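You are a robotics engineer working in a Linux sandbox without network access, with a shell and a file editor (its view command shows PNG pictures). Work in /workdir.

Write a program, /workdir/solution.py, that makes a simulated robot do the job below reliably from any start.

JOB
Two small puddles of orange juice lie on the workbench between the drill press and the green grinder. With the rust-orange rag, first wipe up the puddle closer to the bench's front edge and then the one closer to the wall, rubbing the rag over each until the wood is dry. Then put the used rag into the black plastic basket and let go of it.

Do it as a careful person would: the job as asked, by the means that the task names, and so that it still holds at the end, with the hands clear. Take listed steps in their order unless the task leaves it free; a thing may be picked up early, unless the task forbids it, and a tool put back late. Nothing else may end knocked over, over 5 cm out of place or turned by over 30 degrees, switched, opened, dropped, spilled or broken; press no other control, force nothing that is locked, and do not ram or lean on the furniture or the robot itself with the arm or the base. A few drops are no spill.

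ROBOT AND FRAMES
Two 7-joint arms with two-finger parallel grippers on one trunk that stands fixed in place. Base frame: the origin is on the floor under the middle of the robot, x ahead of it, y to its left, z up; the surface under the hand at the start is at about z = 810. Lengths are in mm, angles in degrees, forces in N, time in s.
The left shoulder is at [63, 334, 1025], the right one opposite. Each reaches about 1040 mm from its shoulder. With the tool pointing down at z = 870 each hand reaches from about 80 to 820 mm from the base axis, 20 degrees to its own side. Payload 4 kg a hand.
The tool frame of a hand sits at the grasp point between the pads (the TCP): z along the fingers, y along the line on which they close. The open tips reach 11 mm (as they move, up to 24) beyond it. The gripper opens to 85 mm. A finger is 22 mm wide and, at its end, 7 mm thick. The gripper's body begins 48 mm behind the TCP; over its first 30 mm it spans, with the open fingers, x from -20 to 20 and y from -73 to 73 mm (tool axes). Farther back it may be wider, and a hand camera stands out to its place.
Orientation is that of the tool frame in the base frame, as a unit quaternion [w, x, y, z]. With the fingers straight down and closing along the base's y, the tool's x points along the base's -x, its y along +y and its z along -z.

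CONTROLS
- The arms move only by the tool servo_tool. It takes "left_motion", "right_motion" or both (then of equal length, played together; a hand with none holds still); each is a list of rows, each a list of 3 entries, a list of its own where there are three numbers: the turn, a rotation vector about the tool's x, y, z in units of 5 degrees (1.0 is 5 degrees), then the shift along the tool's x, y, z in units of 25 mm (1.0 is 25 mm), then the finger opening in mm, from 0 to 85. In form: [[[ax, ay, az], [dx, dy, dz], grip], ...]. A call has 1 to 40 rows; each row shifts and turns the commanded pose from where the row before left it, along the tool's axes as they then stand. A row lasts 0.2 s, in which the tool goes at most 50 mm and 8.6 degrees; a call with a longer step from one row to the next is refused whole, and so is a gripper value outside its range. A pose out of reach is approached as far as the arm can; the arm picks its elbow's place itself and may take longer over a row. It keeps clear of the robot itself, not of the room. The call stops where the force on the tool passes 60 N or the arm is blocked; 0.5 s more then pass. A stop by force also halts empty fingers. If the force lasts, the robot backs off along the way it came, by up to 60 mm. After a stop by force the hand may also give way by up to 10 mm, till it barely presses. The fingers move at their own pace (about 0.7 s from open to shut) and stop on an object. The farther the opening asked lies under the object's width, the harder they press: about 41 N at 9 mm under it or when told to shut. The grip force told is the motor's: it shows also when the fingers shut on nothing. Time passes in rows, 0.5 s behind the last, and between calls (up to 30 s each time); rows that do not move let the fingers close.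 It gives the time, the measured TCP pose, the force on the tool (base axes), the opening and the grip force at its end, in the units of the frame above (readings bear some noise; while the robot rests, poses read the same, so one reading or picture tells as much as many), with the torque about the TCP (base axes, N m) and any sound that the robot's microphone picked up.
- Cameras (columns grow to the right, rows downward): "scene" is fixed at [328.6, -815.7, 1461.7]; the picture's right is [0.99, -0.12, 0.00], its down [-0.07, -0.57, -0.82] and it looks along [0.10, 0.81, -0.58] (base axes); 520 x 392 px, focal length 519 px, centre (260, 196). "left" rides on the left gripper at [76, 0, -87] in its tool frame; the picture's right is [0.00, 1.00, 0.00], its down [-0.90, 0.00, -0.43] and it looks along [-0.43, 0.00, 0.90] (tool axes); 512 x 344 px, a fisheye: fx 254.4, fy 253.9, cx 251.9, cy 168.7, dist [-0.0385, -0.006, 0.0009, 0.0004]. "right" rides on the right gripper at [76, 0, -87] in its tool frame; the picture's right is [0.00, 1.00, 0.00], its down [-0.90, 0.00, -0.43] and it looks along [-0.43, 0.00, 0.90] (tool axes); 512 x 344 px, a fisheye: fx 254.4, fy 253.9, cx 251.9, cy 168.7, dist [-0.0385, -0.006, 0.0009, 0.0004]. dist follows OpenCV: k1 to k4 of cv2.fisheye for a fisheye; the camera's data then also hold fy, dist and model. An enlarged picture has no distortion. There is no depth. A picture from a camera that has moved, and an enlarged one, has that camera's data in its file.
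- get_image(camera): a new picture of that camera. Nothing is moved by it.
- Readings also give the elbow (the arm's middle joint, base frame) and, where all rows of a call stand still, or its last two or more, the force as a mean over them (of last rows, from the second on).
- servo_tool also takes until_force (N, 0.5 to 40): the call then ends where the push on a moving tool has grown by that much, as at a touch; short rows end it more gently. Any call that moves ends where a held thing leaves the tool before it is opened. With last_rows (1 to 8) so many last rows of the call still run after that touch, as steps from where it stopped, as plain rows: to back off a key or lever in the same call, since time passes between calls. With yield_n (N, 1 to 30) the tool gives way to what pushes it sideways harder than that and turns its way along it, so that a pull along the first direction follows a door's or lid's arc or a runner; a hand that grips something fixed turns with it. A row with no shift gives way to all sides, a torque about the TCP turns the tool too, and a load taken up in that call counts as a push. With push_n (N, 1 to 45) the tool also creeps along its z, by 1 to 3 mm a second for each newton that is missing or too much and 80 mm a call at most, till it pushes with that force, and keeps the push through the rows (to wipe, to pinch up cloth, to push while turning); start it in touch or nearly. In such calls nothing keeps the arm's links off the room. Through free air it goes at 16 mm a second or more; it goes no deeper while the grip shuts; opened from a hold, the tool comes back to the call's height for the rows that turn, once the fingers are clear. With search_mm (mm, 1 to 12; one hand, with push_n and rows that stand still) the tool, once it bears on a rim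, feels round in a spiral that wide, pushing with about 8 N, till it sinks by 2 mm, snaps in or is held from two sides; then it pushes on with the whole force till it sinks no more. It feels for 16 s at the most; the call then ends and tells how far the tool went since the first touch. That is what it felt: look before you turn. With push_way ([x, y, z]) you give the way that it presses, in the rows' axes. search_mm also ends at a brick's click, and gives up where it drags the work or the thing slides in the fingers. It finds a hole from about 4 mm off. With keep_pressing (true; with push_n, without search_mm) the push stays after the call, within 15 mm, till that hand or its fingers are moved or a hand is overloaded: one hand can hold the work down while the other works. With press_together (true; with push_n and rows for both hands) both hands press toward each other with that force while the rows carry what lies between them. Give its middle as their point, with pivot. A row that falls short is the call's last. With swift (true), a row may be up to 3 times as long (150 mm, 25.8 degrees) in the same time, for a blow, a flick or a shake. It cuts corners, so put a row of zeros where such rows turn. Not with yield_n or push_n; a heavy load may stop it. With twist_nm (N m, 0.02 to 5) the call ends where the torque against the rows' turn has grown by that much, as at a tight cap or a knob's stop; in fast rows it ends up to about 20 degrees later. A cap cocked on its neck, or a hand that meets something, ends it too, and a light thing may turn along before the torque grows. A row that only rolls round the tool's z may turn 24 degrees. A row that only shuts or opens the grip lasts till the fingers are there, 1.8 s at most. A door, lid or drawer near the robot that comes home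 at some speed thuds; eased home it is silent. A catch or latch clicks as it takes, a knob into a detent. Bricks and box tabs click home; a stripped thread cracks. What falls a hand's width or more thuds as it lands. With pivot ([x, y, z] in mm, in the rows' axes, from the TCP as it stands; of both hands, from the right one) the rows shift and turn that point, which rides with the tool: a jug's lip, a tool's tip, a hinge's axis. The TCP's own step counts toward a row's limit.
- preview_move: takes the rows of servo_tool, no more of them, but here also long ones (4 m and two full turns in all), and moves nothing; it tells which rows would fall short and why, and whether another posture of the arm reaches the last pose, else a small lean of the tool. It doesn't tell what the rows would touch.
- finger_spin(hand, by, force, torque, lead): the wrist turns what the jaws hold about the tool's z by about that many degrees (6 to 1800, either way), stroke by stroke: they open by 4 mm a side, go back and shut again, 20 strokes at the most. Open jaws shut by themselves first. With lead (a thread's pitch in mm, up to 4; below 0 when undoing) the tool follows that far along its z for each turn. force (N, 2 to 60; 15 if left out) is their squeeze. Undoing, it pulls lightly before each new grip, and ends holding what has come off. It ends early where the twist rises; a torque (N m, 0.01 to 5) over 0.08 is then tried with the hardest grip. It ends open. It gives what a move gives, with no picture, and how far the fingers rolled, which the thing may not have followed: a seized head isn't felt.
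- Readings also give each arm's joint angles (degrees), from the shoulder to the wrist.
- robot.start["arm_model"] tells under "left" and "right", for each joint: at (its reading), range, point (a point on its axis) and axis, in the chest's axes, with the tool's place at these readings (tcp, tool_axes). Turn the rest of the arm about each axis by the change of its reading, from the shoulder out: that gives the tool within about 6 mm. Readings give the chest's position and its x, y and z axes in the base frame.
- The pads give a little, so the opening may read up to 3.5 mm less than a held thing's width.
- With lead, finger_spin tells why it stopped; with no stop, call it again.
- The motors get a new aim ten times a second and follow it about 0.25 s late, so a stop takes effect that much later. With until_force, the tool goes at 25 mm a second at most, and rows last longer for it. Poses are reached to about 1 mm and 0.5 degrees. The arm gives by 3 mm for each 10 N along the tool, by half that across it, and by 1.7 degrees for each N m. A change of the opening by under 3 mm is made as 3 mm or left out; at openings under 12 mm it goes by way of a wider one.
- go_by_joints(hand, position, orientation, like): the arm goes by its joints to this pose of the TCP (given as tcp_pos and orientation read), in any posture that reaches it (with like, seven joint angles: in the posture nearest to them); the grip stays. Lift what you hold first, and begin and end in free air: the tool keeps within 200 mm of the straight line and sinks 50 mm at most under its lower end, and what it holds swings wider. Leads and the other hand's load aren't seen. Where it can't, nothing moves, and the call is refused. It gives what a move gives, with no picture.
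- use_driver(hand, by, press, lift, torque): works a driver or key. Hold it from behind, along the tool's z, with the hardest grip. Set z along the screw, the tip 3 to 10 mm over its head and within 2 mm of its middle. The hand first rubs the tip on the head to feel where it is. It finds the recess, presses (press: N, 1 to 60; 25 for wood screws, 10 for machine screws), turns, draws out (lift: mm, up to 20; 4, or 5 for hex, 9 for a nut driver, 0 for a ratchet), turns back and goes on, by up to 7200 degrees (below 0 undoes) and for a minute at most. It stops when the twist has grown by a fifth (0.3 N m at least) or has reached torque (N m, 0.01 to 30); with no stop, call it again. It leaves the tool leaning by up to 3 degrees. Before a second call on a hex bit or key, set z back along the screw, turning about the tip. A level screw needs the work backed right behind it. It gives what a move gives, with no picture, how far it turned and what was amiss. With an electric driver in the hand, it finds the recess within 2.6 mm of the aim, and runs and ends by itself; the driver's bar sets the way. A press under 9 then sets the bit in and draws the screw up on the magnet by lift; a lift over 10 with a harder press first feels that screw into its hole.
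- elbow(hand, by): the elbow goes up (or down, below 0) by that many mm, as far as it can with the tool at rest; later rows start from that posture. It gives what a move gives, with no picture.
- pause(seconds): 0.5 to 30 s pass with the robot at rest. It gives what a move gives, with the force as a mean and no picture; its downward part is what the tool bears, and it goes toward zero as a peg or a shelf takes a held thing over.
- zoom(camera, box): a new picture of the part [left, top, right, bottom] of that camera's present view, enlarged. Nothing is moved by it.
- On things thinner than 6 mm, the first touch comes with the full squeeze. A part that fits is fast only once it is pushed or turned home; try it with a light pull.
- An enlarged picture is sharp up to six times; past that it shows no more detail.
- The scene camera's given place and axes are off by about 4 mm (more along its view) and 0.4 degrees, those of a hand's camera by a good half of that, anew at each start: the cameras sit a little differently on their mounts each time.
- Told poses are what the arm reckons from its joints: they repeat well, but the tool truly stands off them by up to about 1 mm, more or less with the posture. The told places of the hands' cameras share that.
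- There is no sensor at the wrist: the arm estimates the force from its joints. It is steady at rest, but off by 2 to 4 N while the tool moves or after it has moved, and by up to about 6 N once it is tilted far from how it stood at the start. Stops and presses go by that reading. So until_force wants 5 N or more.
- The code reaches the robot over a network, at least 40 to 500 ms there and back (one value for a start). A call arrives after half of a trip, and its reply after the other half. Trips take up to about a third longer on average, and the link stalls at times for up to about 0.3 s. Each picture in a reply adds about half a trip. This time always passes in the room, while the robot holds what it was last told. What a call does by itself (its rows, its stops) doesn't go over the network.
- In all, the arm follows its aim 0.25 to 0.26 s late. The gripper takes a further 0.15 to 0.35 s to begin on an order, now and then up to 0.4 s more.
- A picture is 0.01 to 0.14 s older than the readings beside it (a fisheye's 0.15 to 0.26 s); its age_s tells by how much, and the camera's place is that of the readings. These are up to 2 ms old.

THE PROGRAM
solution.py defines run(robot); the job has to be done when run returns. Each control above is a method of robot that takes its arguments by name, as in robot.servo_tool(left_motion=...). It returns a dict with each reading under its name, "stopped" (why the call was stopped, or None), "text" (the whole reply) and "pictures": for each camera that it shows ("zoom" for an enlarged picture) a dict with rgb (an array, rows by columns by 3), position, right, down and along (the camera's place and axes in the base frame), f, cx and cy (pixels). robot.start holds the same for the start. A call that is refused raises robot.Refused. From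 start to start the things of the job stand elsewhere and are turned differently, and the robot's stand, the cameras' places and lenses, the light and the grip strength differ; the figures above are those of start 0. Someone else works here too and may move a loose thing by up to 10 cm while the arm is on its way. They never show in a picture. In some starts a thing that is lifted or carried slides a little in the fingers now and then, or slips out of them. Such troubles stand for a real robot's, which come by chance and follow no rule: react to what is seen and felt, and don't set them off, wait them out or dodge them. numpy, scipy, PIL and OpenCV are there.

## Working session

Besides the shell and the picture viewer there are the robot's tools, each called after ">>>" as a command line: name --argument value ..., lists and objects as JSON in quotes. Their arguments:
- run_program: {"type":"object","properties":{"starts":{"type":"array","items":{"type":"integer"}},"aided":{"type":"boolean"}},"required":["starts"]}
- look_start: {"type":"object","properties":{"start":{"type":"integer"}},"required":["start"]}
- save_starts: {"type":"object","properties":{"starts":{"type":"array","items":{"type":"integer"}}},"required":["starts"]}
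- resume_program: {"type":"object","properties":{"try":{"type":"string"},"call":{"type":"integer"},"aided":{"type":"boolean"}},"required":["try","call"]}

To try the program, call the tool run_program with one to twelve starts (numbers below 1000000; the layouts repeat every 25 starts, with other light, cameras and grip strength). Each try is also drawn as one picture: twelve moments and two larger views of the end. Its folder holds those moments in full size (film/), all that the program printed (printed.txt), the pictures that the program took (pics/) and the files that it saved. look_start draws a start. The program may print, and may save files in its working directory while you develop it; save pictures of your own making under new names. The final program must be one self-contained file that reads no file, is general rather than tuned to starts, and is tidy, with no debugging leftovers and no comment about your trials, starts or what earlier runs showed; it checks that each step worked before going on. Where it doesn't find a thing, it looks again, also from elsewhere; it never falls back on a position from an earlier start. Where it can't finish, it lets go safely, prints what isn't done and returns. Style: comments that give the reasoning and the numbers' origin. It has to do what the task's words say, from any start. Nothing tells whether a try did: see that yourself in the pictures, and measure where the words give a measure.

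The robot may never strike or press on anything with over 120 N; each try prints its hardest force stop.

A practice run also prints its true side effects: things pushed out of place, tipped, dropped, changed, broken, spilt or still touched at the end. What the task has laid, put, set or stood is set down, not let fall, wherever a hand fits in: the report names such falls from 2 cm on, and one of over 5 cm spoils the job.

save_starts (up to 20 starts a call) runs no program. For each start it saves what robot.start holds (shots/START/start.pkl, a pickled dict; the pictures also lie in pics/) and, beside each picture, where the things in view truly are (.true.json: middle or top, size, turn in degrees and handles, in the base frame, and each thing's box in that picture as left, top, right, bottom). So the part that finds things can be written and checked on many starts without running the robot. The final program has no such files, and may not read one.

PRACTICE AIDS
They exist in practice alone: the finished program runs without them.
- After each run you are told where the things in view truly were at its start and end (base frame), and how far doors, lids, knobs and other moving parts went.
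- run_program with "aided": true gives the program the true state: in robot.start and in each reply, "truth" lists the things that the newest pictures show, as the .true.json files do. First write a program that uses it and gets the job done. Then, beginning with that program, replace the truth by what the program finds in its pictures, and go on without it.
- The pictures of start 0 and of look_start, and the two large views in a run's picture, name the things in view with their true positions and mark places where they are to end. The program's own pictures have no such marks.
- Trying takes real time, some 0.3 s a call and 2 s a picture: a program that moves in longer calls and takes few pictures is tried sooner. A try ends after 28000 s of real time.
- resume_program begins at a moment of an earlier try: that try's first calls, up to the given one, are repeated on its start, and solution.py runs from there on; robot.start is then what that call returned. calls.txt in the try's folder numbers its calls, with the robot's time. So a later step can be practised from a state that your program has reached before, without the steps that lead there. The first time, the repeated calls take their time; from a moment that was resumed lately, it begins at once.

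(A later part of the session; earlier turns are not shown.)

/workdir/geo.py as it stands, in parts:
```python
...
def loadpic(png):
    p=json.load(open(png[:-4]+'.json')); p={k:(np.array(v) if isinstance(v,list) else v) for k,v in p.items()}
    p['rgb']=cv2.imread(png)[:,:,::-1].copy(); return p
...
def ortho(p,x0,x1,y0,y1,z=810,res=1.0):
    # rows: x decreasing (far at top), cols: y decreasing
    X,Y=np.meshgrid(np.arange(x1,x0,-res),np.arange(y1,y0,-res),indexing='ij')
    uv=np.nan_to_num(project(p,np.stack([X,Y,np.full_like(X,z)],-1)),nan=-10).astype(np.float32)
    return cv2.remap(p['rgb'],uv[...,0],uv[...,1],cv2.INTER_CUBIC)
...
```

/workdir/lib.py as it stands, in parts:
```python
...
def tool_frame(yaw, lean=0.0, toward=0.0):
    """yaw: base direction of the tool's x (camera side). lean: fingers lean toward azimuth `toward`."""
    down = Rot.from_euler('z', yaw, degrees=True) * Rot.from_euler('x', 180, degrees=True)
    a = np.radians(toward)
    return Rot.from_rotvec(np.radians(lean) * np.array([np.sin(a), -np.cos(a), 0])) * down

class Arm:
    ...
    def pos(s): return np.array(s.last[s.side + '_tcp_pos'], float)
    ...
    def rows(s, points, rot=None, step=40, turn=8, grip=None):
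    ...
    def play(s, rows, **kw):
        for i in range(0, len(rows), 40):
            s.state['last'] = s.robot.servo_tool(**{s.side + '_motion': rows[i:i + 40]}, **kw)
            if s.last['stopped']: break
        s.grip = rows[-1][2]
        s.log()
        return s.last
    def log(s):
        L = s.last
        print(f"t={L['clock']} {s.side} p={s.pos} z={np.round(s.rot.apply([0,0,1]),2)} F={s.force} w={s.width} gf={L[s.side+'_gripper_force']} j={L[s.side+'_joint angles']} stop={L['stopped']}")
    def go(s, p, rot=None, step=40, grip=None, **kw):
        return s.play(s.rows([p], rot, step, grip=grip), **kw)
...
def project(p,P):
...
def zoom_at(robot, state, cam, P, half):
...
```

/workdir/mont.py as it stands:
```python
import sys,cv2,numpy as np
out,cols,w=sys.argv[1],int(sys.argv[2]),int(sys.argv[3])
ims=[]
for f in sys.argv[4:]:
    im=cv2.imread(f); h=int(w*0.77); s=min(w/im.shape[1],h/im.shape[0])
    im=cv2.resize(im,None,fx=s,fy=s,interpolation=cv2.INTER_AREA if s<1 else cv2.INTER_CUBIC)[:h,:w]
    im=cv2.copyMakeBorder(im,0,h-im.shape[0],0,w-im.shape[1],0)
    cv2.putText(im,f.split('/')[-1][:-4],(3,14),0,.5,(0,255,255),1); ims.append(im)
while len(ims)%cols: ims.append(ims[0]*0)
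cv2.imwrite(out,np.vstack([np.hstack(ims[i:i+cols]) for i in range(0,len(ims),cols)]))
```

View /workdir/view/a.png

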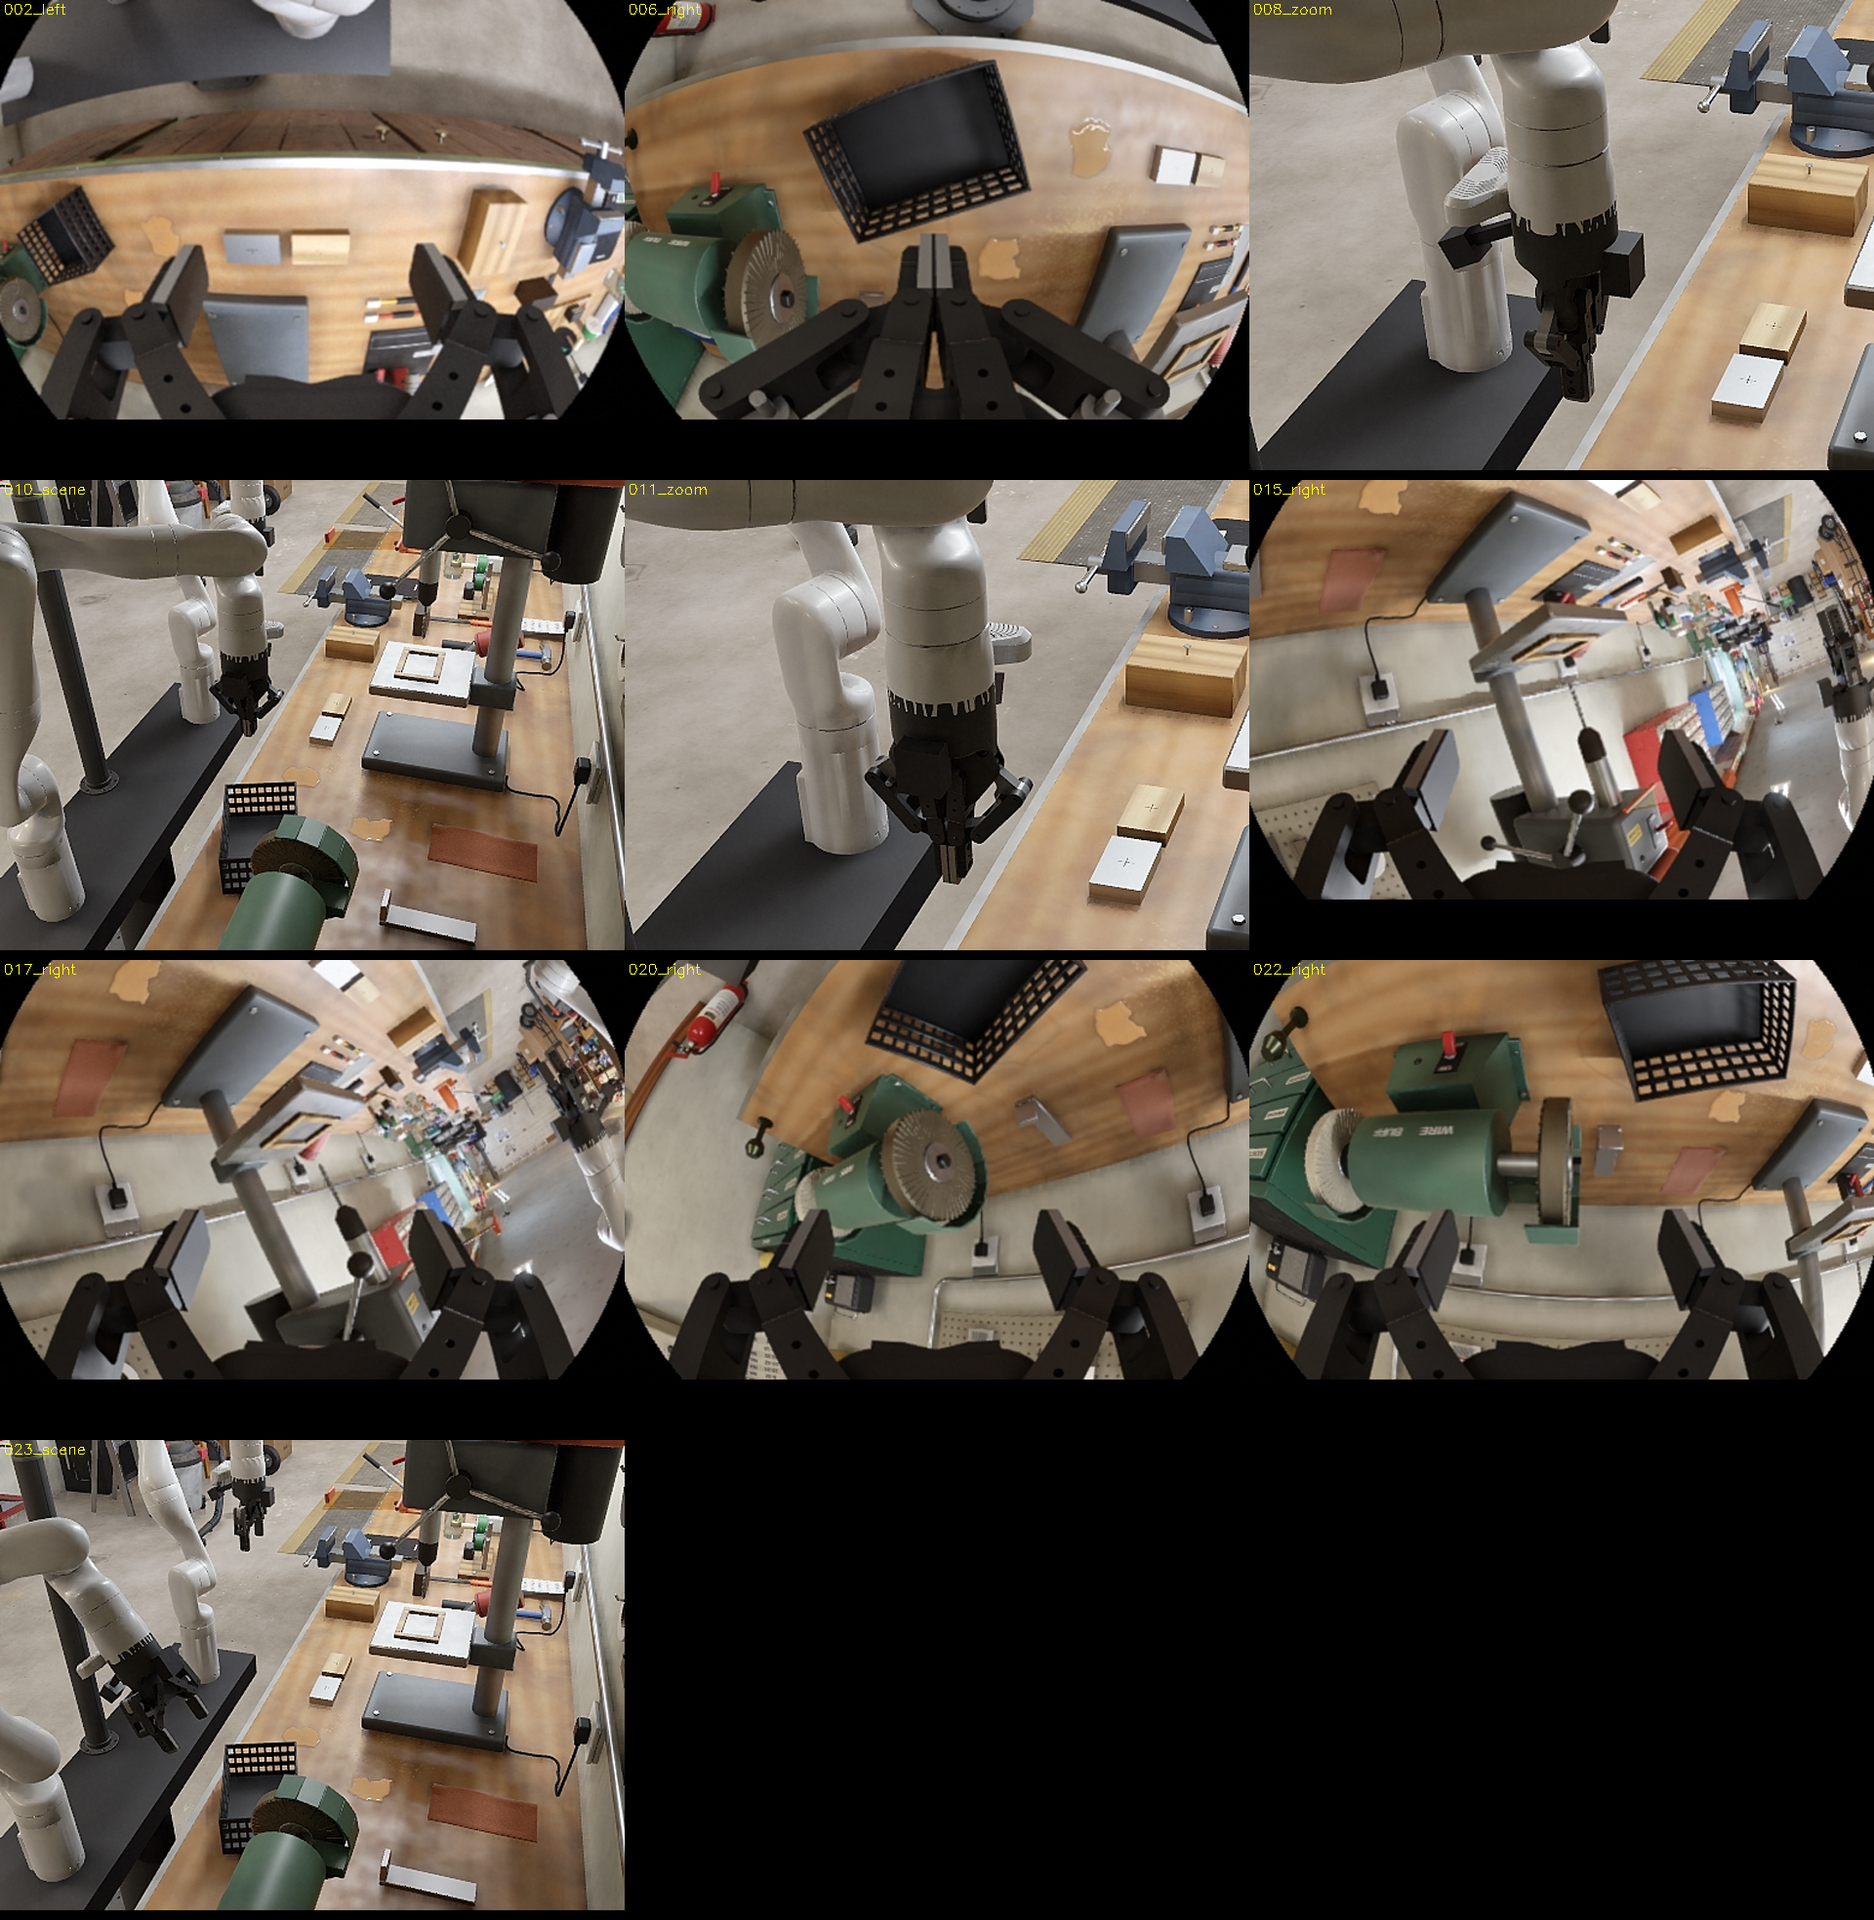

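```bash
cd /workdir; cat >> geo.py <<'E'
def ray(p,uv):
    x=(uv[0]-p['cx'])/p['f']; y=(uv[1]-p['cy'])/p.get('fy',p['f'])
    if p.get('model')=='fisheye':
        rd=np.hypot(x,y); th=rd; k=p['dist']
        for _ in range(20):
            t2=th*th; th=rd/(1+t2*(k[0]+t2*(k[1]+t2*(k[2]+t2*k[3]))))
        v=np.array([x/rd*np.sin(th),y/rd*np.sin(th),np.cos(th)])
    else: v=np.array([x,y,1.])
    d=v[0]*p['right']+v[1]*p['down']+v[2]*p['along']; return d/np.linalg.norm(d)
def tri(obs):
    A=np.zeros((3,3));b=np.zeros(3)
    for p,uv in obs:
        d=ray(p,uv);M=np.eye(3)-np.outer(d,d);A+=M;b+=M@p['position']
    return np.linalg.solve(A,b)
def drawbox(im,p,lo,hi,s,col=(0,255,255),R=np.eye(3),t=0):
    c=np.array([[x,y,z] for x in(lo[0],hi[0]) for y in(lo[1],hi[1]) for z in(lo[2],hi[2])],float)@R.T+t
    for i in range(8):
        for b in(1,2,4):
            if not i&b:
                P=c[i]+np.linspace(0,1,12)[:,None]*(c[i|b]-c[i]); uv=project(p,P)
                if np.isfinite(uv).all(): cv2.polylines(im,[((uv+.5)*s).astype(np.int32)],False,col,1,cv2.LINE_AA)
E
python3 - <<'E'
from geo import *
P=lambda n:loadpic(f'runs/006_start10/pics/{n}.png')
S,A,B,C,D=P('023_scene'),P('015_right'),P('017_right'),P('020_right'),P('022_right')
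off=np.array([50,0,0])
print('knob',tri([(S,(322.8,92.6)),(A,(272.4,263)),(B,(295.3,250))])-off)
print('knob2',tri([(S,(460,67.5)),(A,(196,298))])-off)
print('table',tri([(S,(308.9,171.2)),(A,(245,106.5))])-off)
boxes=[((492,135,810),(822,345,845)),((480,140,975),(700,330,1010)),((400,-350,870),(600,-298,1075)),((414,-530,810),(570,-385,880)),((415,-560,895),(565,-385,1045))]
ims=[]
for p in(S,A,C,D):
    im=cv2.resize(p['rgb'],None,fx=1.7,fy=1.7,interpolation=cv2.INTER_CUBIC)
    for lo,hi in boxes: drawbox(im,p,lo+off,hi+off,1.7)
    ims.append(cv2.copyMakeBorder(im,0,670-im.shape[0],0,890-im.shape[1],0))
from scipy.spatial.transform import Rotation as Rot
from lib import tool_frame
for n,yaw,t in(('008_zoom',180,[400.1,-149.6,1099.2]),('011_zoom',90,[399.7,-149.3,1100.7])):
    p=P(n); im=cv2.resize(p['rgb'],None,fx=1.7,fy=1.7,interpolation=cv2.INTER_CUBIC)[:670]
    for lo,hi in(((-11,-14,-20),(11,14,24)),((-20,-66,-78),(20,66,-48)),((62,-15,-110),(102,15,-75)),((-70,-18,-120),(-35,18,-70)),((-46,-46,-310),(46,46,-100)),((40,-47,-175),(100,47,-135))):
        drawbox(im,p,lo,hi,1.7,R=tool_frame(yaw).as_matrix(),t=np.array(t))
    ims.append(cv2.copyMakeBorder(im,0,670-im.shape[0],0,890-im.shape[1],0))
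cv2.imwrite('view/a.png',np.vstack([np.hstack(ims[:2]),np.hstack(ims[2:4]),np.hstack(ims[4:])])[:,:,::-1])
E
```

```text
knob [ 532.52184862  107.30804352 1250.08953958]
knob2 [ 802.9654105   107.54113457 1333.90439351]
table [ 508.81913726  139.85865638 1018.6627822 ]
```

View /workdir/view/a.png

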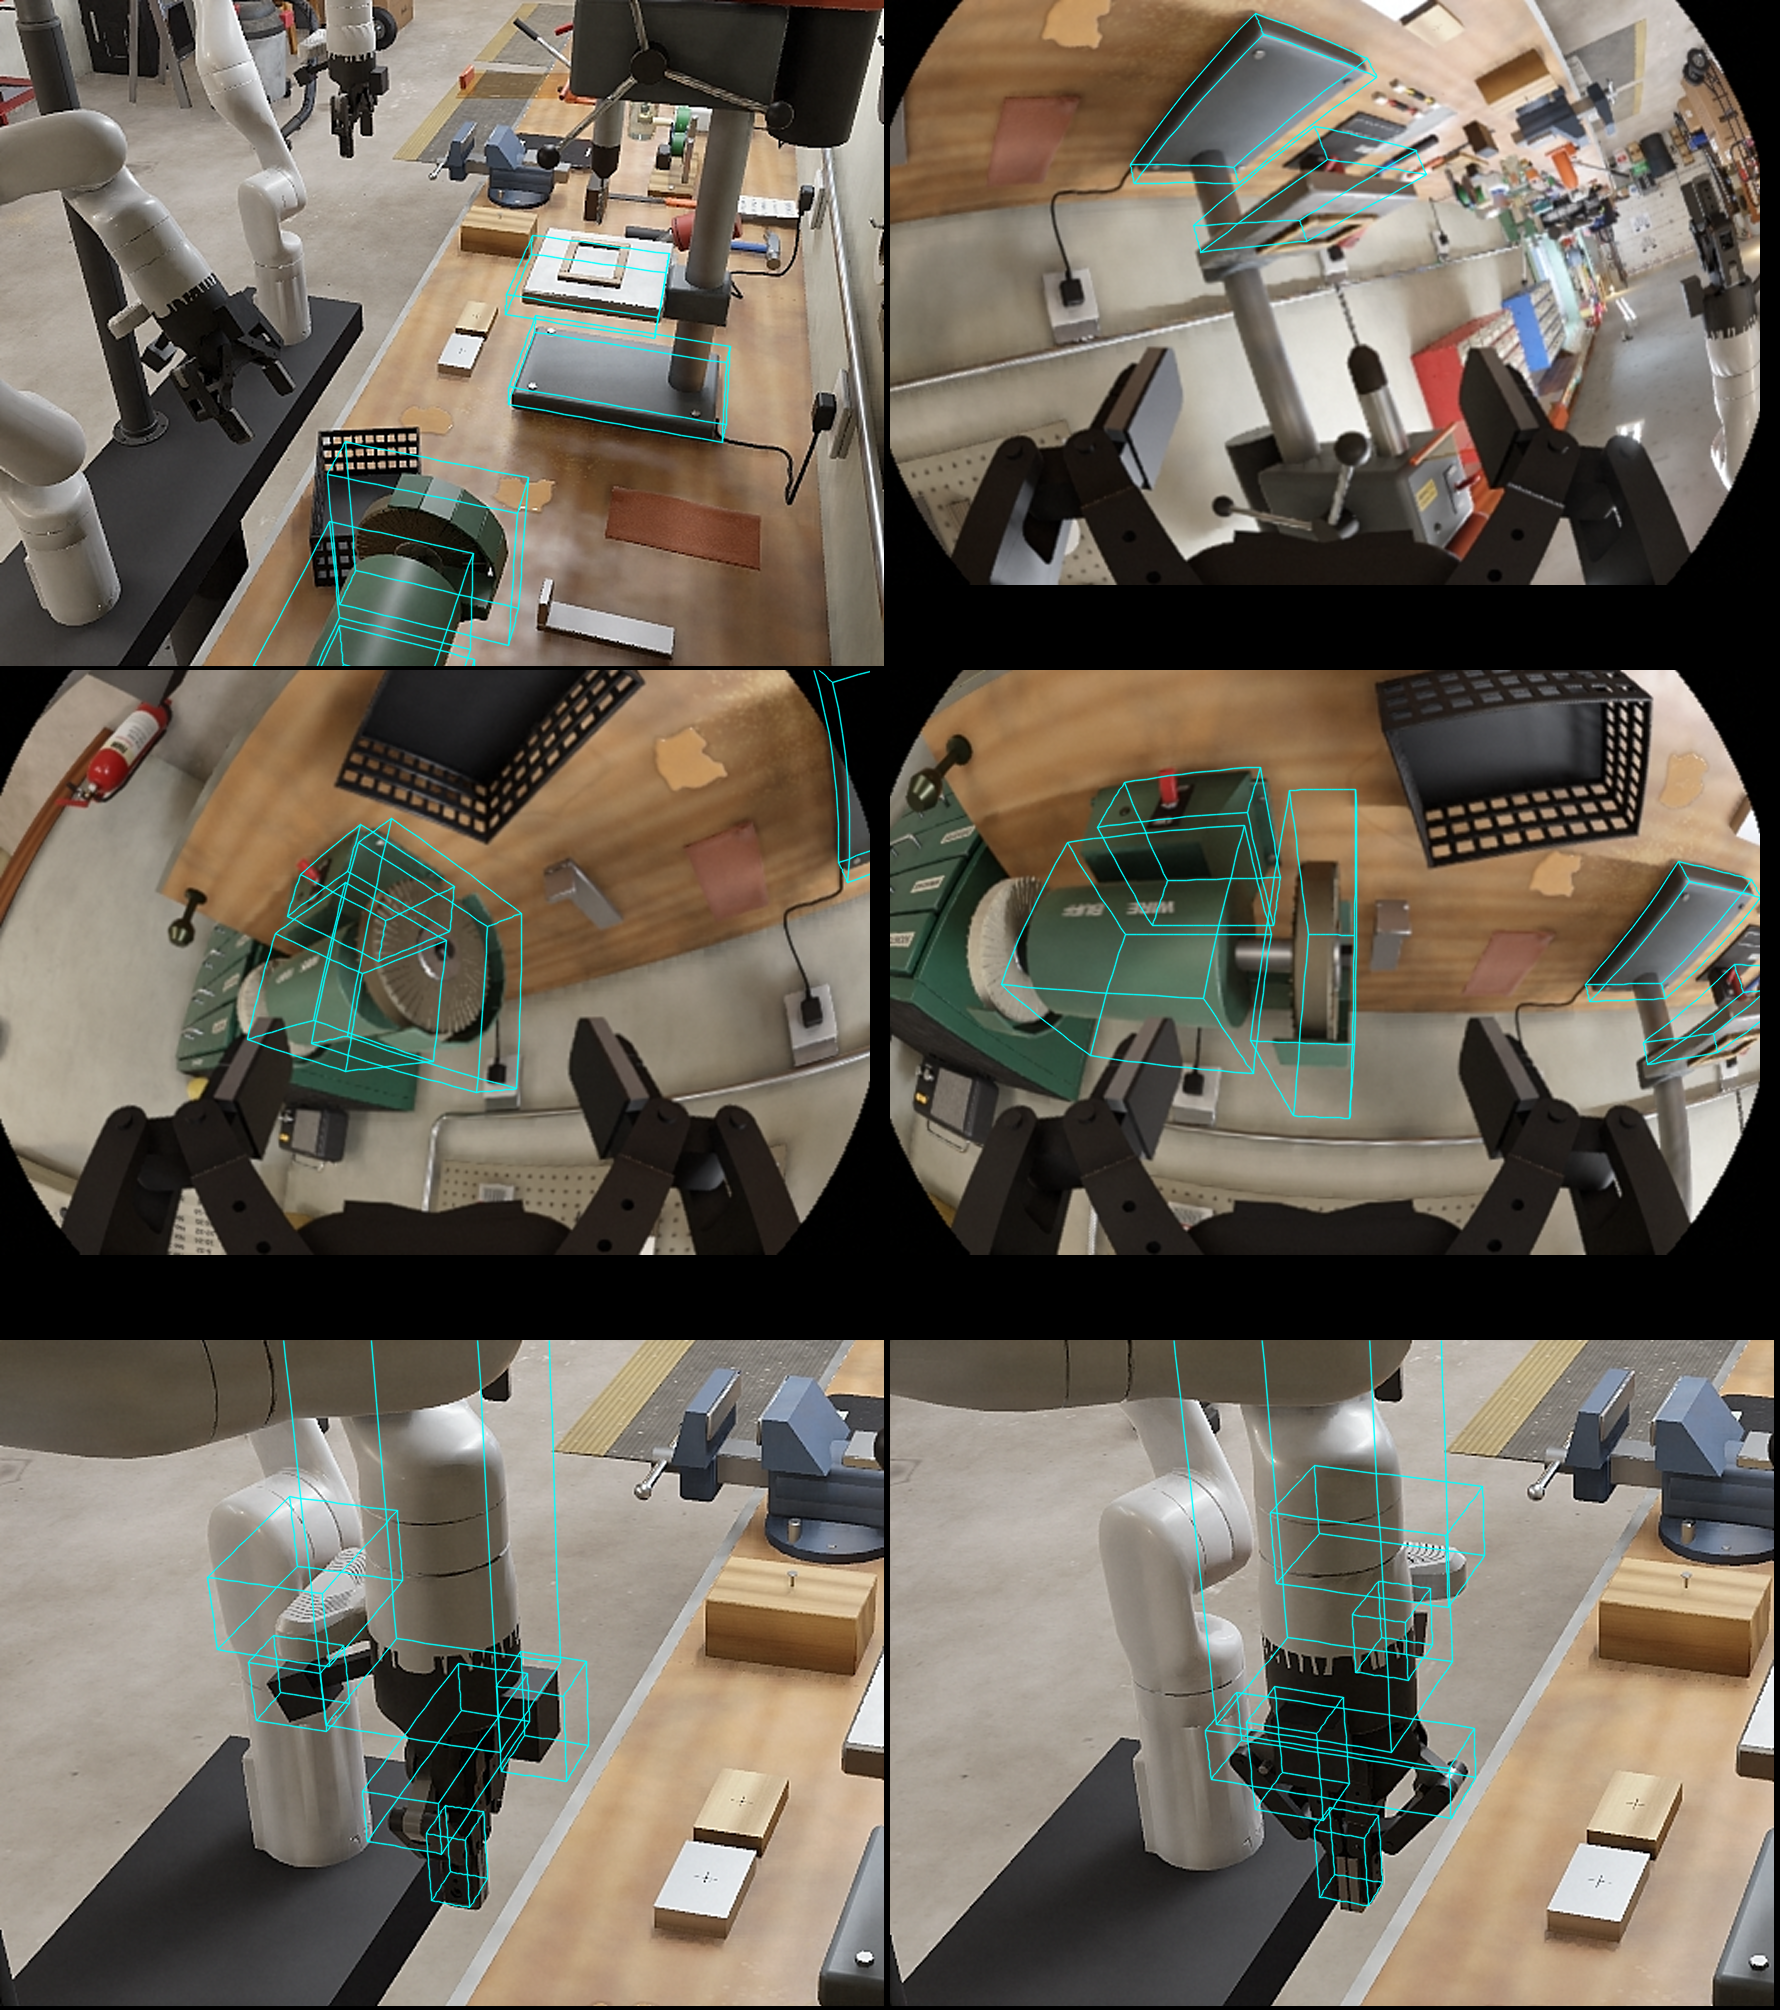

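```bash
cd /workdir; tail -3 runs/005_start22/calls.txt; cat > e5.py <<'E'
def run(robot):
    st = {'last': robot.start}
    R, L = Arm(robot, 'right', st), Arm(robot, 'left', st)
    R.grip = 0
    off = np.array([50, 100, 0])
    p1, p2 = off + [368, 70, 810], off + [548, -47, 810]
    t=time.time()
    park = off + [230, 330, 1130]
    aside = off + [520, -170, 1010]
    R.go(aside, tool_frame(180, 10, 20))
    def look(p):
        L.go(off + [330, 110, 1110], tool_frame(180))
        zoom_at(robot, st, 'left', p, 70)
        zoom_at(robot, st, 'scene', p, 70)
    look(p1); zoom_at(robot, st, 'left', p2, 70);zoom_at(robot, st, 'scene', p2, 70)
    L.go(park)
    rot = tool_frame(90)
    R.go(p1 + [0, 20, 160], rot)
    R.go(p1 + [0, 20, 40], rot, step=25)
    R.go(p1 + [0, 20, 15], rot, step=4, until_force=6)
    c = np.r_[p1[:2], R.pos[2]]
    R.play(R.rows([c + [35, 15, 0], c+[-35,15,0], c+[-35,-5,0], c+[35,-5,0], c+[35,-20,0], c+[-35,-20,0],c+[0,0,0]], step=15), push_n=8)
    zoom_at(robot, st, 'left', p1+[0,0,30], 130)
    R.go(R.pos + [0, 0, 160], step=30)
    R.go(aside, tool_frame(180, 10, 20))
    look(p1)
    rot = tool_frame(180, 10, 20)
    R.go(p2 + [0, 0, 160], rot)
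    R.go(p2 + [0, 0, 42], rot, step=25)
    R.go(p2 + [0, 0, 15], rot, step=4, until_force=6)
    c = np.r_[p2[:2], R.pos[2]]
    R.play(R.rows([c + [35, 25, 0], c+[-35,25,0], c+[-35,0,0], c+[35,0,0], c+[35,-25,0], c+[-35,-25,0],c+[0,0,0]], step=15), push_n=8, push_way=list(rot.inv().apply([0,0,-1])))
    zoom_at(robot, st, 'scene', p2+[0,0,30], 130)
    R.go(R.pos + [0, 0, 160], step=30)
    R.go(aside, tool_frame(180, 10, 20))
    look(p2); zoom_at(robot, st, 'left', p1, 70)
    print(time.time()-t)
E
cat lib.py e5.py > solution.py
```

```text
43 49.1 s zoom
44 49.2 s get_image
45 49.4 s zoom
```

>>> resume_program --try "005_start22" --call 45 --aided true

```text
start 22: the program ran to its end; ended at 90 s after 39 calls; force stops 0; side effects: rag is still touched; picture: runs/007_start22/film.png
truly, at the start (base frame, mm): shop rag middle [820.0, 48.0, 811.0], its own corners [[921.0, -1.0, 811.0], [919.0, -1.0, 813.0], [721.0, 4.0, 812.0], [721.0, 1.0, 811.0]], 52% lying open; plastic basket middle [372.0, -14.0, 855.0], turned 99.0 degrees; drill press guard middle [506.0, 330.0, 1300.0], turned to 85.0 degrees (shut 0.0, open 85.0); wire wheel middle [540.0, -225.0, 970.0], turned to 0.0 degrees (shut 0.0, open 360.0); drill press chuck middle [640.0, 330.0, 1207.0], turned to 0.0 degrees (shut 0.0, open 360.0); drill press switch middle [570.0, 355.0, 1373.0], turned to -0.0 degrees (shut 0.0, open 50.0); drill press quill middle [640.0, 330.0, 1307.0], slid to -0.0 (shut 0.0, open 70.0); bench grinder switch middle [450.0, -360.0, 853.0], turned to -0.0 degrees (shut 0.0, open 50.0); drill press feed lever middle [690.0, 226.0, 1370.0], turned to -0.0 degrees (shut 0.0, open 120.0); aluminium spacer middle [430.0, 340.0, 820.0], turned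 -90.0 degrees
truly, at the end (base frame, mm): shop rag middle [576.0, -67.0, 969.0], its own corners [[600.0, -72.0, 903.0], [594.0, -85.0, 914.0], [526.0, -87.0, 955.0], [525.0, -93.0, 953.0]], 14% lying open; plastic basket middle [372.0, -14.0, 855.0], turned 99.0 degrees; wire wheel middle [540.0, -225.0, 970.0], turned to 0.0 degrees (shut 0.0, open 360.0); drill press guard middle [506.0, 330.0, 1300.0], turned to 85.0 degrees (shut 0.0, open 85.0); angle bracket middle [742.0, -150.0, 835.0], turned -90.0 degrees; drill press chuck middle [640.0, 330.0, 1207.0], turned to 0.0 degrees (shut 0.0, open 360.0); aluminium spacer middle [430.0, 340.0, 820.0], turned -90.0 degrees; drill press quill middle [640.0, 330.0, 1307.0], slid to -0.0 (shut 0.0, open 70.0); bench grinder switch middle [450.0, -360.0, 853.0], turned to -0.0 degrees (shut 0.0, open 50.0); drill press switch middle [570.0, 355.0, 1373.0], turned to -0.0 degrees (shut 0.0, open 50.0); pine cleat middle [430.0, 450.0, 820.0], turned -90.0 degrees; drill press feed lever middle [690.0, 226.0, 1370.0], turned to -0.0 degrees (shut 0.0, open 120.0); drill press plug middle [977.0, 130.0, 980.0], turned -90.0 degrees
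truly, parts that move: drill press guard turns from 0 (shut) to 85 (open) degrees: 85 at the start, 85 to 85 on the way, 85 at the end; wire wheel turns from 0 (shut) to 360 (open) degrees: 0 at the start, 0 to 0 on the way, 0 at the end; drill press chuck turns from 0 (shut) to 360 (open) degrees: 0 at the start, 0 to 0 on the way, 0 at the end; drill press switch turns from 0 (shut) to 50 (open) degrees: -0 at the start, -0 to -0 on the way, -0 at the end; drill press quill slides from 0 (shut) to 70 (open) mm: -0 at the start, -0 to -0 on the way, -0 at the end; bench grinder switch turns from 0 (shut) to 50 (open) degrees: -0 at the start, -0 to -0 on the way, -0 at the end; drill press feed lever turns from 0 (shut) to 120 (open) degrees: -0 at the start, -0 to -0 on the way, -0 at the end; proud nail slides from 0 (shut) to 12 (open) mm: 0 at the start, 0 to 0 on the way, 0 at the end
139.9] stop=None
t=55.6 left p=[ 279.   431.1 1128.4] z=[ 0. -0. -1.] F=[-0.1 -0.7  0.1] w=85.2 gf=0.2 j=[82.1, -41.0, 47.7, 101.4, 30.2, 106.3, 147.1] stop=None
t=58.6 right p=[418.1 191.7 971.2] z=[-0. -0. -1.] F=[ 0.4  1.1 -0.5] w=3.6 gf=2.7 j=[59.6, 49.5, 12.3, 43.9, -9.4, 87.5, 38.7] stop=None
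t=60.2 right p=[418.2 189.6 850.4] z=[-0.01  0.01 -1.  ] F=[ 2.3  2.7 -1.9] w=3.6 gf=2.5 j=[59.5, 53.6, 10.4, 58.2, -9.4, 68.9, 40.0] stop=None
t=61.9 right p=[418.3 189.9 838.9] z=[ 0.  0. -1.] F=[0.5 0.8 2.6] w=4.0 gf=2.7 j=[60.3, 54.3, 11.7, 59.1, -10.2, 67.4, 40.3] stop=stopped in row 6 (right hand): the force on the tool changed by as much as was asked; the commanded pose now lies on the row's line, as far along as the tool got
t=67.2 right p=[417.3 170.2 836. ] z=[ 0. -0. -1.] F=[-3.5 -0.2  8.1] w=4.0 gf=2.4 j=[58.5, 52.1, 9.0, 64.1, -7.8, 64.3, 40.4] stop=None
t=69.2 right p=[417.7 169.6 991.6] z=[ 0. -0. -1.] F=[ 0.2  1.  -1.2] w=3.6 gf=2.5 j=[57.5, 45.5, 8.4, 48.0, -5.9, 86.8, 38.6] stop=None
t=72.4 right p=[ 571.   -69.3 1009.7] z=[ 0.17  0.06 -0.98] F=[-0.9  0.3 -0.4] w=3.6 gf=2.5 j=[21.6, 31.1, -10.4, 72.7, 7.6, 66.7, 147.5] stop=None
t=74.4 left p=[ 380.3  210.  1110.4] z=[-0.    0.01 -1.  ] F=[-0.2  0.7  0.4] w=85.2 gf=0.0 j=[128.9, -17.4, 89.4, 92.1, 17.6, 88.4, 139.9] stop=None
t=76.2 right p=[597.4  52.9 969.4] z=[ 0.16  0.06 -0.99] F=[ 2.3  1.  -0.2] w=3.6 gf=2.6 j=[33.2, 45.5, -8.3, 53.4, 9.4, 72.2, 139.6] stop=None
t=77.8 right p=[597.3  52.5 853.3] z=[ 0.16  0.06 -0.99] F=[ 0.4  2.1 -0.6] w=3.6 gf=2.5 j=[33.7, 50.7, -6.3, 64.8, 9.5, 55.4, 137.9] stop=None
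t=79.8 right p=[598.4  53.3 838.4] z=[ 0.16  0.06 -0.99] F=[0.3 2.4 2.7] w=3.6 gf=2.5 j=[33.6, 51.9, -6.5, 65.3, 9.8, 53.9, 137.6] stop=stopped in row 7 (right hand): the force on the tool changed by as much as was asked; the commanded pose now lies on the row's line, as far along as the tool got
t=85.3 right p=[596.8  52.3 837.2] z=[ 0.16  0.06 -0.98] F=[-4.  -3.1 10.2] w=3.1 gf=26.1 j=[32.6, 52.0, -8.9, 65.8, 12.7, 53.7, 135.7] stop=None
t=87.3 right p=[597.3  52.7 992.1] z=[ 0.16  0.06 -0.98] F=[ 0.   4.1 -1.3] w=3.1 gf=25.9 j=[32.2, 45.2, -11.5, 50.2, 12.0, 76.0, 138.2] stop=None
t=88.9 right p=[ 570.1  -70.8 1009.8] z=[ 0.17  0.06 -0.98] F=[ 1.2  1.2 -0.4] w=3.1 gf=25.8 j=[20.6, 31.1, -12.2, 72.8, 9.0, 66.9, 146.6] stop=None
t=89.6 left p=[ 380.2  209.8 1110.3] z=[ 0.  0. -1.] F=[ 0.4 -0.3 -0.1] w=85.2 gf=0.0 j=[128.4, -17.5, 88.9, 92.3, 17.6, 88.2, 139.9] stop=None
328.85060834884644
```

```bash
cd /workdir; ls runs/007_start22/pics/*.png | xargs -n1 basename | tr '\n' ' '; python3 mont.py view/a.png 4 450 $(ls runs/007_start22/pics/*zoom.png)
```

```text
054_zoom.png 058_left.png 059_zoom.png 060_scene.png 061_zoom.png 062_left.png 063_zoom.png 064_scene.png 065_zoom.png 073_left.png 074_zoom.png 079_left.png 080_zoom.png 081_scene.png 082_zoom.png 089_scene.png 090_zoom.png 094_left.png 095_zoom.png 096_scene.png 097_zoom.png 098_left.png 099_zoom.png 
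```

View /workdir/view/a.png

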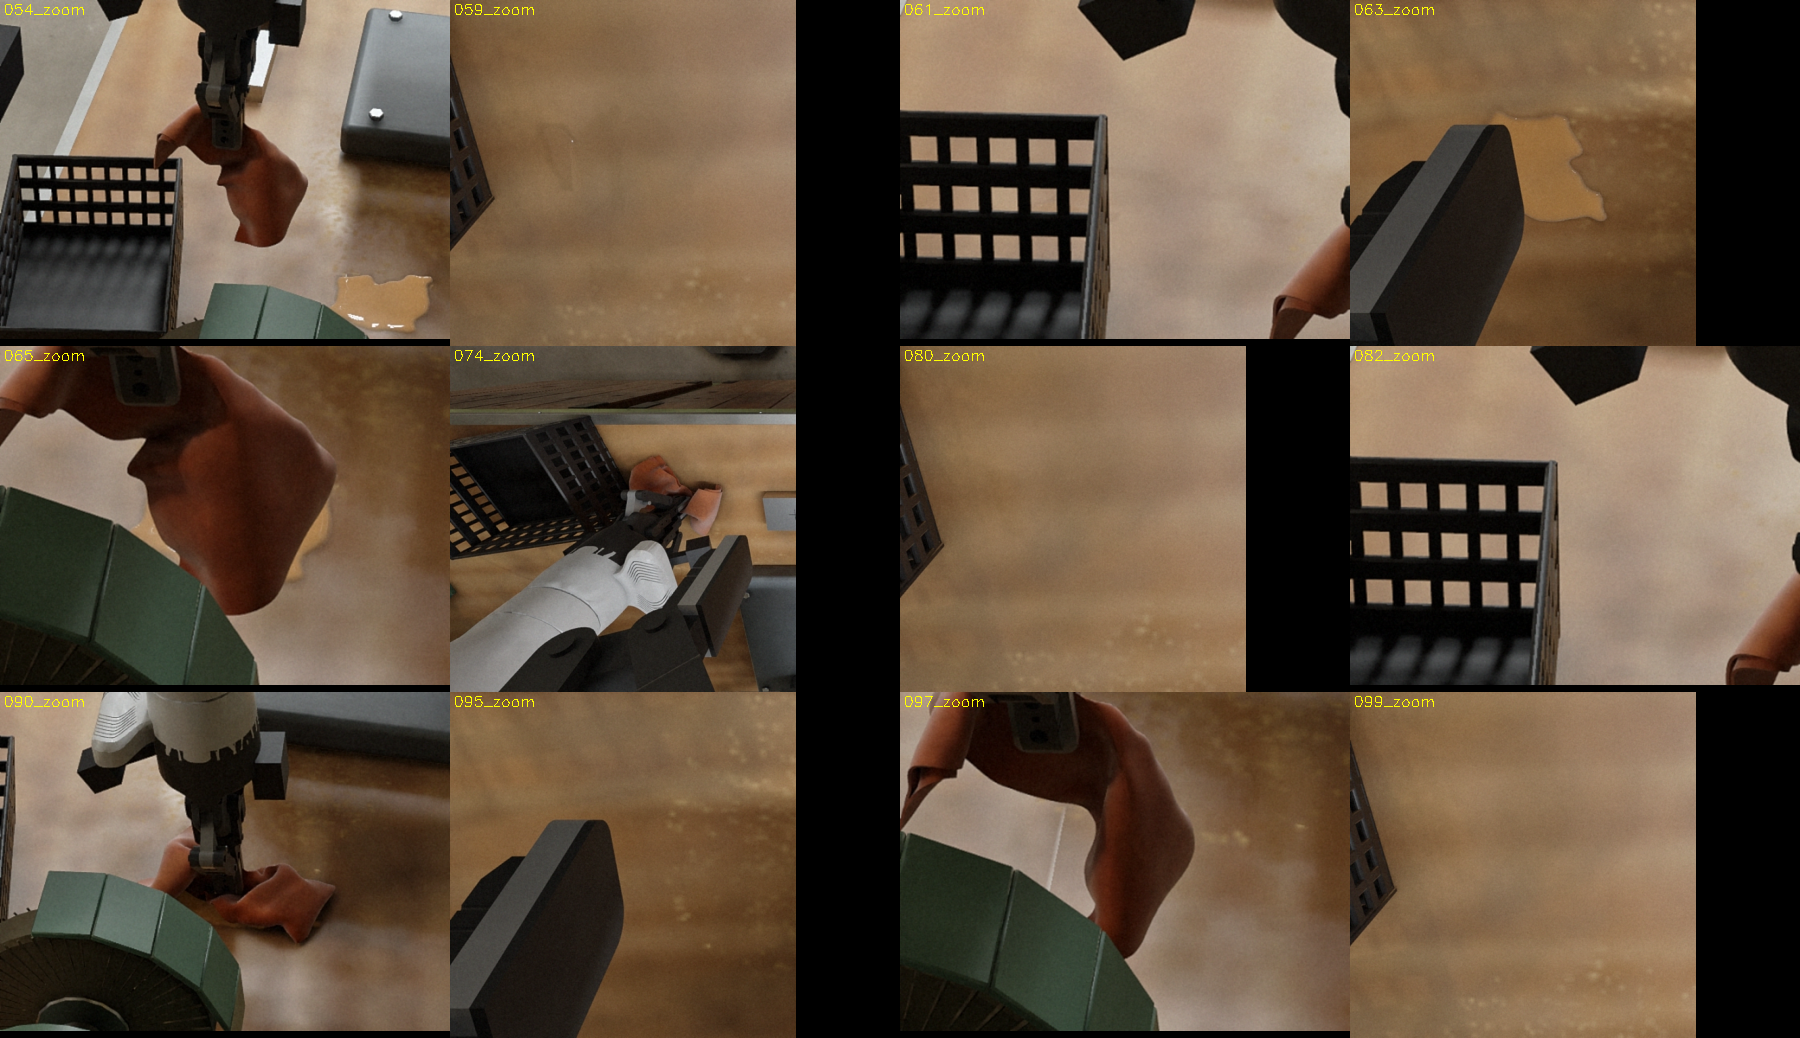

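```bash
cd /workdir; python3 mont.py view/a.png 2 900 runs/007_start22/pics/097_zoom.png runs/007_start22/pics/098_left.png runs/007_start22/pics/096_scene.png runs/007_start22/film/11*.png; ls runs/007_start22/film; head -c 1200 runs/007_start22/printed.txt
```

```text
00_20s.png
01_27s.png
02_38s.png
03_46s.png
04_53s.png
05_53s.png
06_67s.png
07_72s.png
08_80s.png
09_85s.png
10_90s.png
11_90s.png
t=50.8 right p=[ 571.   -69.8 1009.6] z=[ 0.17  0.06 -0.98] F=[-1.   1.3 -0.3] w=3.6 gf=2.7 j=[23.3, 30.8, -7.4, 72.8, 6.0, 66.6, 149.0] stop=None
t=52.7 left p=[ 379.8  209.8 1110.2] z=[-0.01  0.   -1.  ] F=[-0.3 -0.3  0.9] w=85.2 gf=0.1 j=[129.0, -17.5, 89.6, 92.1, 17.5, 88.4, 139.9] stop=None
t=55.6 left p=[ 279.   431.1 1128.4] z=[ 0. -0. -1.] F=[-0.1 -0.7  0.1] w=85.2 gf=0.2 j=[82.1, -41.0, 47.7, 101.4, 30.2, 106.3, 147.1] stop=None
t=58.6 right p=[418.1 191.7 971.2] z=[-0. -0. -1.] F=[ 0.4  1.1 -0.5] w=3.6 gf=2.7 j=[59.6, 49.5, 12.3, 43.9, -9.4, 87.5, 38.7] stop=None
t=60.2 right p=[418.2 189.6 850.4] z=[-0.01  0.01 -1.  ] F=[ 2.3  2.7 -1.9] w=3.6 gf=2.5 j=[59.5, 53.6, 10.4, 58.2, -9.4, 68.9, 40.0] stop=None
t=61.9 right p=[418.3 189.9 838.9] z=[ 0.  0. -1.] F=[0.5 0.8 2.6] w=4.0 gf=2.7 j=[60.3, 54.3, 11.7, 59.1, -10.2, 67.4, 40.3] stop=stopped in row 6 (right hand): the force on the tool changed by as much as was asked; the commanded pose now lies on the row's line, as far along as the tool got
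t=67.2 right p=[417.3 170.2 836. ] z=[ 0. -0. -1.] F=[-3.5 -0.2  8.1] w=4.0 gf=2.4 j=[58.5, 52.1, 9.0, 64.1, -7.8, 64.3, 40.4] stop=None
t=69.2 right p=[417.7 169.6 991.6] z=[ 0. -0. 
```

View /workdir/view/a.png

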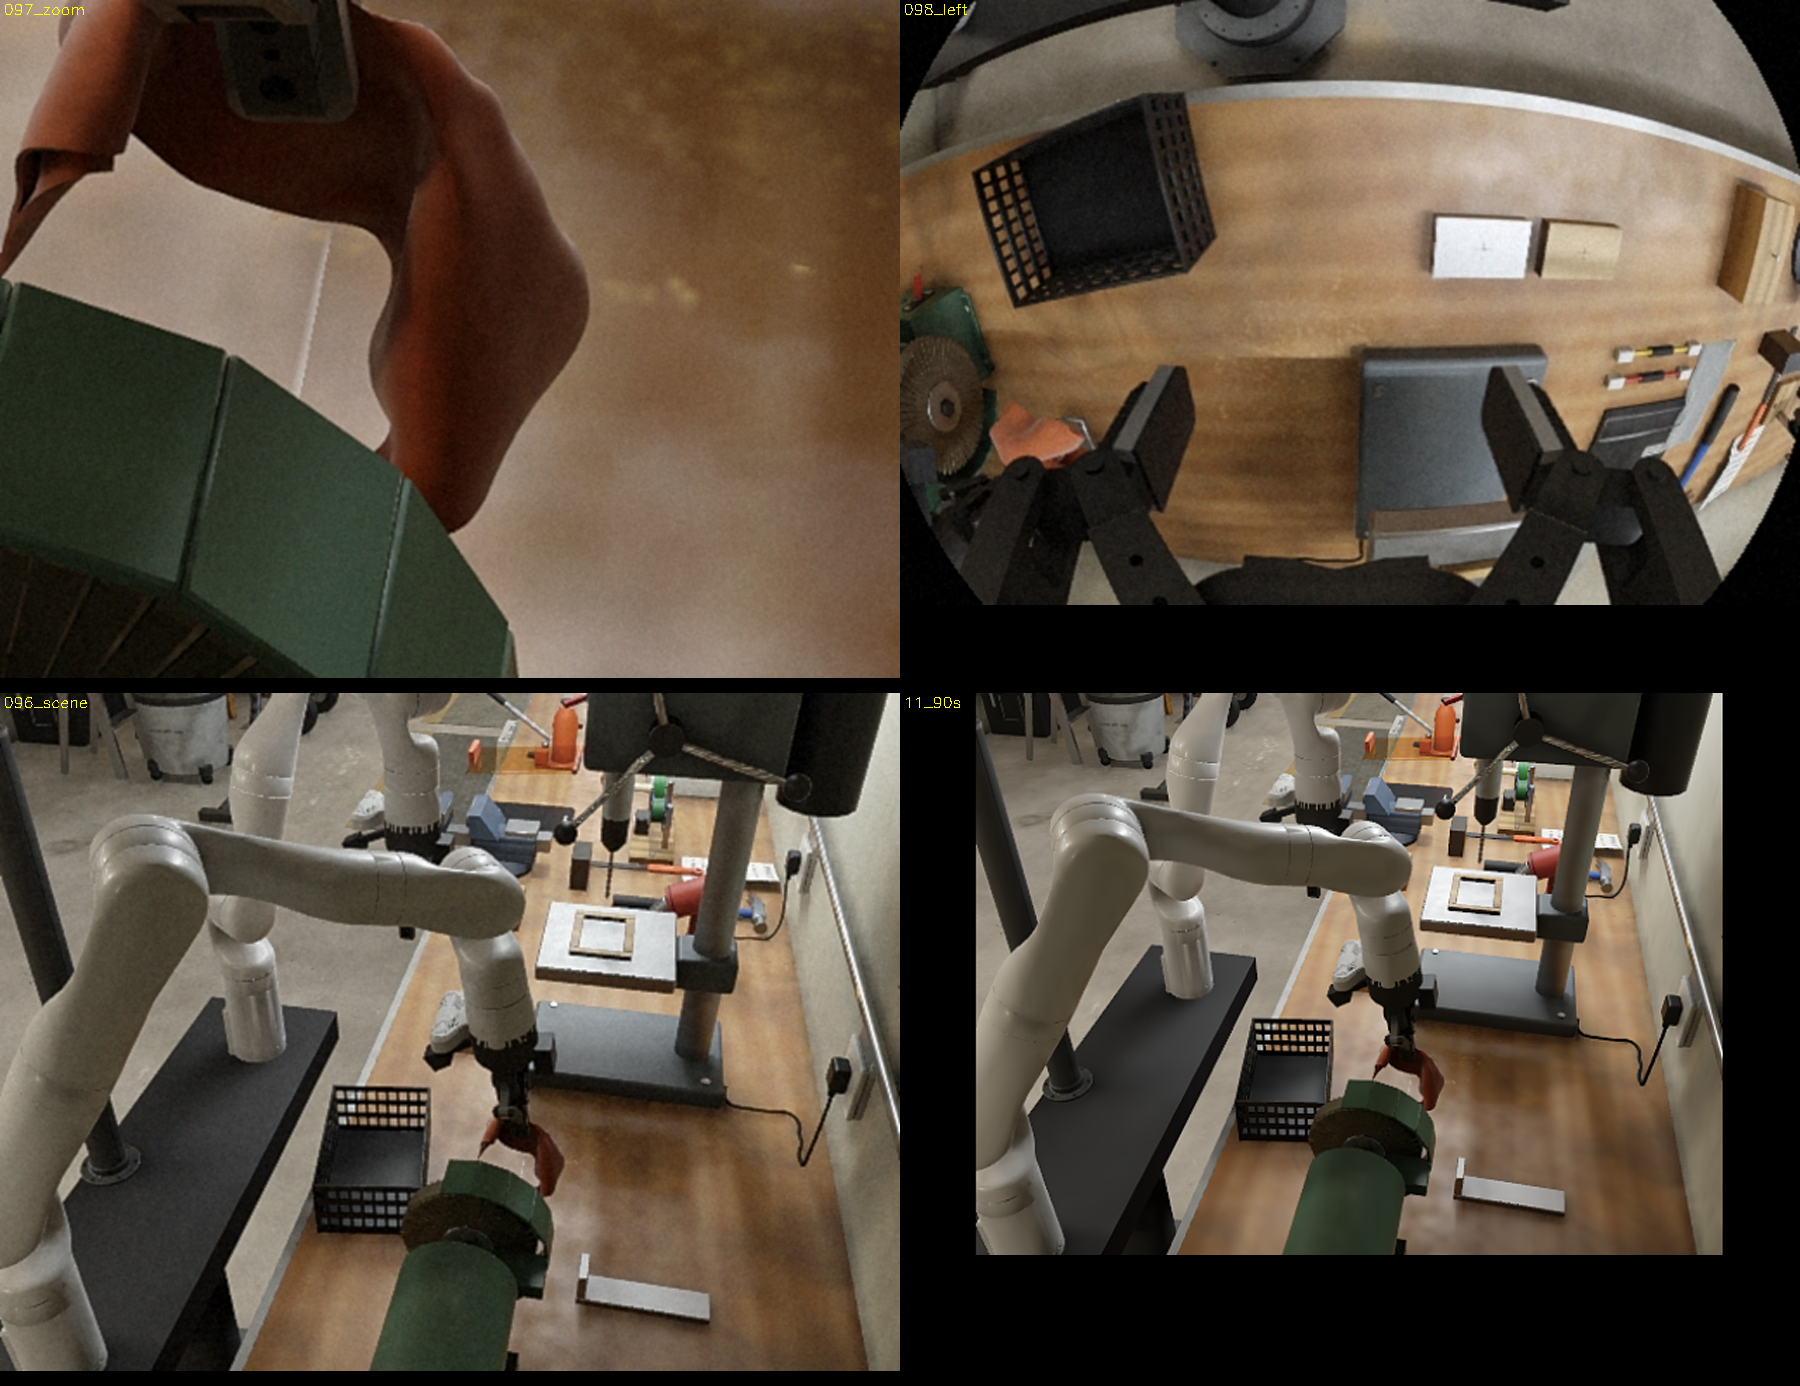

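```bash
cd /workdir; python3 - <<'E'
from geo import *
b=(598-90,598+90,53-90,53+90)
O=[ortho(loadpic(f'runs/{n}_zoom.png'),*b,res=.4) for n in('003_start22/pics/007','007_start22/pics/097','007_start22/pics/063','007_start22/pics/095')]
b=(418-90,418+90,170-90,170+90)
O+=[ortho(loadpic(f'runs/{n}_zoom.png'),*b,res=.4) for n in('003_start22/pics/002','007_start22/pics/059','007_start22/pics/080','007_start22/pics/099')]
E=[]
for o in O:
    f=np.log(cv2.GaussianBlur(o.astype(np.float32),(0,0),1.5)+8)
    E.append(np.clip(128+1100*(f-cv2.GaussianBlur(f,(0,0),15)),0,255).astype(np.uint8))
cv2.imwrite('view/a.png',np.vstack([np.hstack(O[:4]),np.hstack(E[:4]),np.hstack(E[4:])])[:,:,::-1])
E
```

```text
(no output)
```

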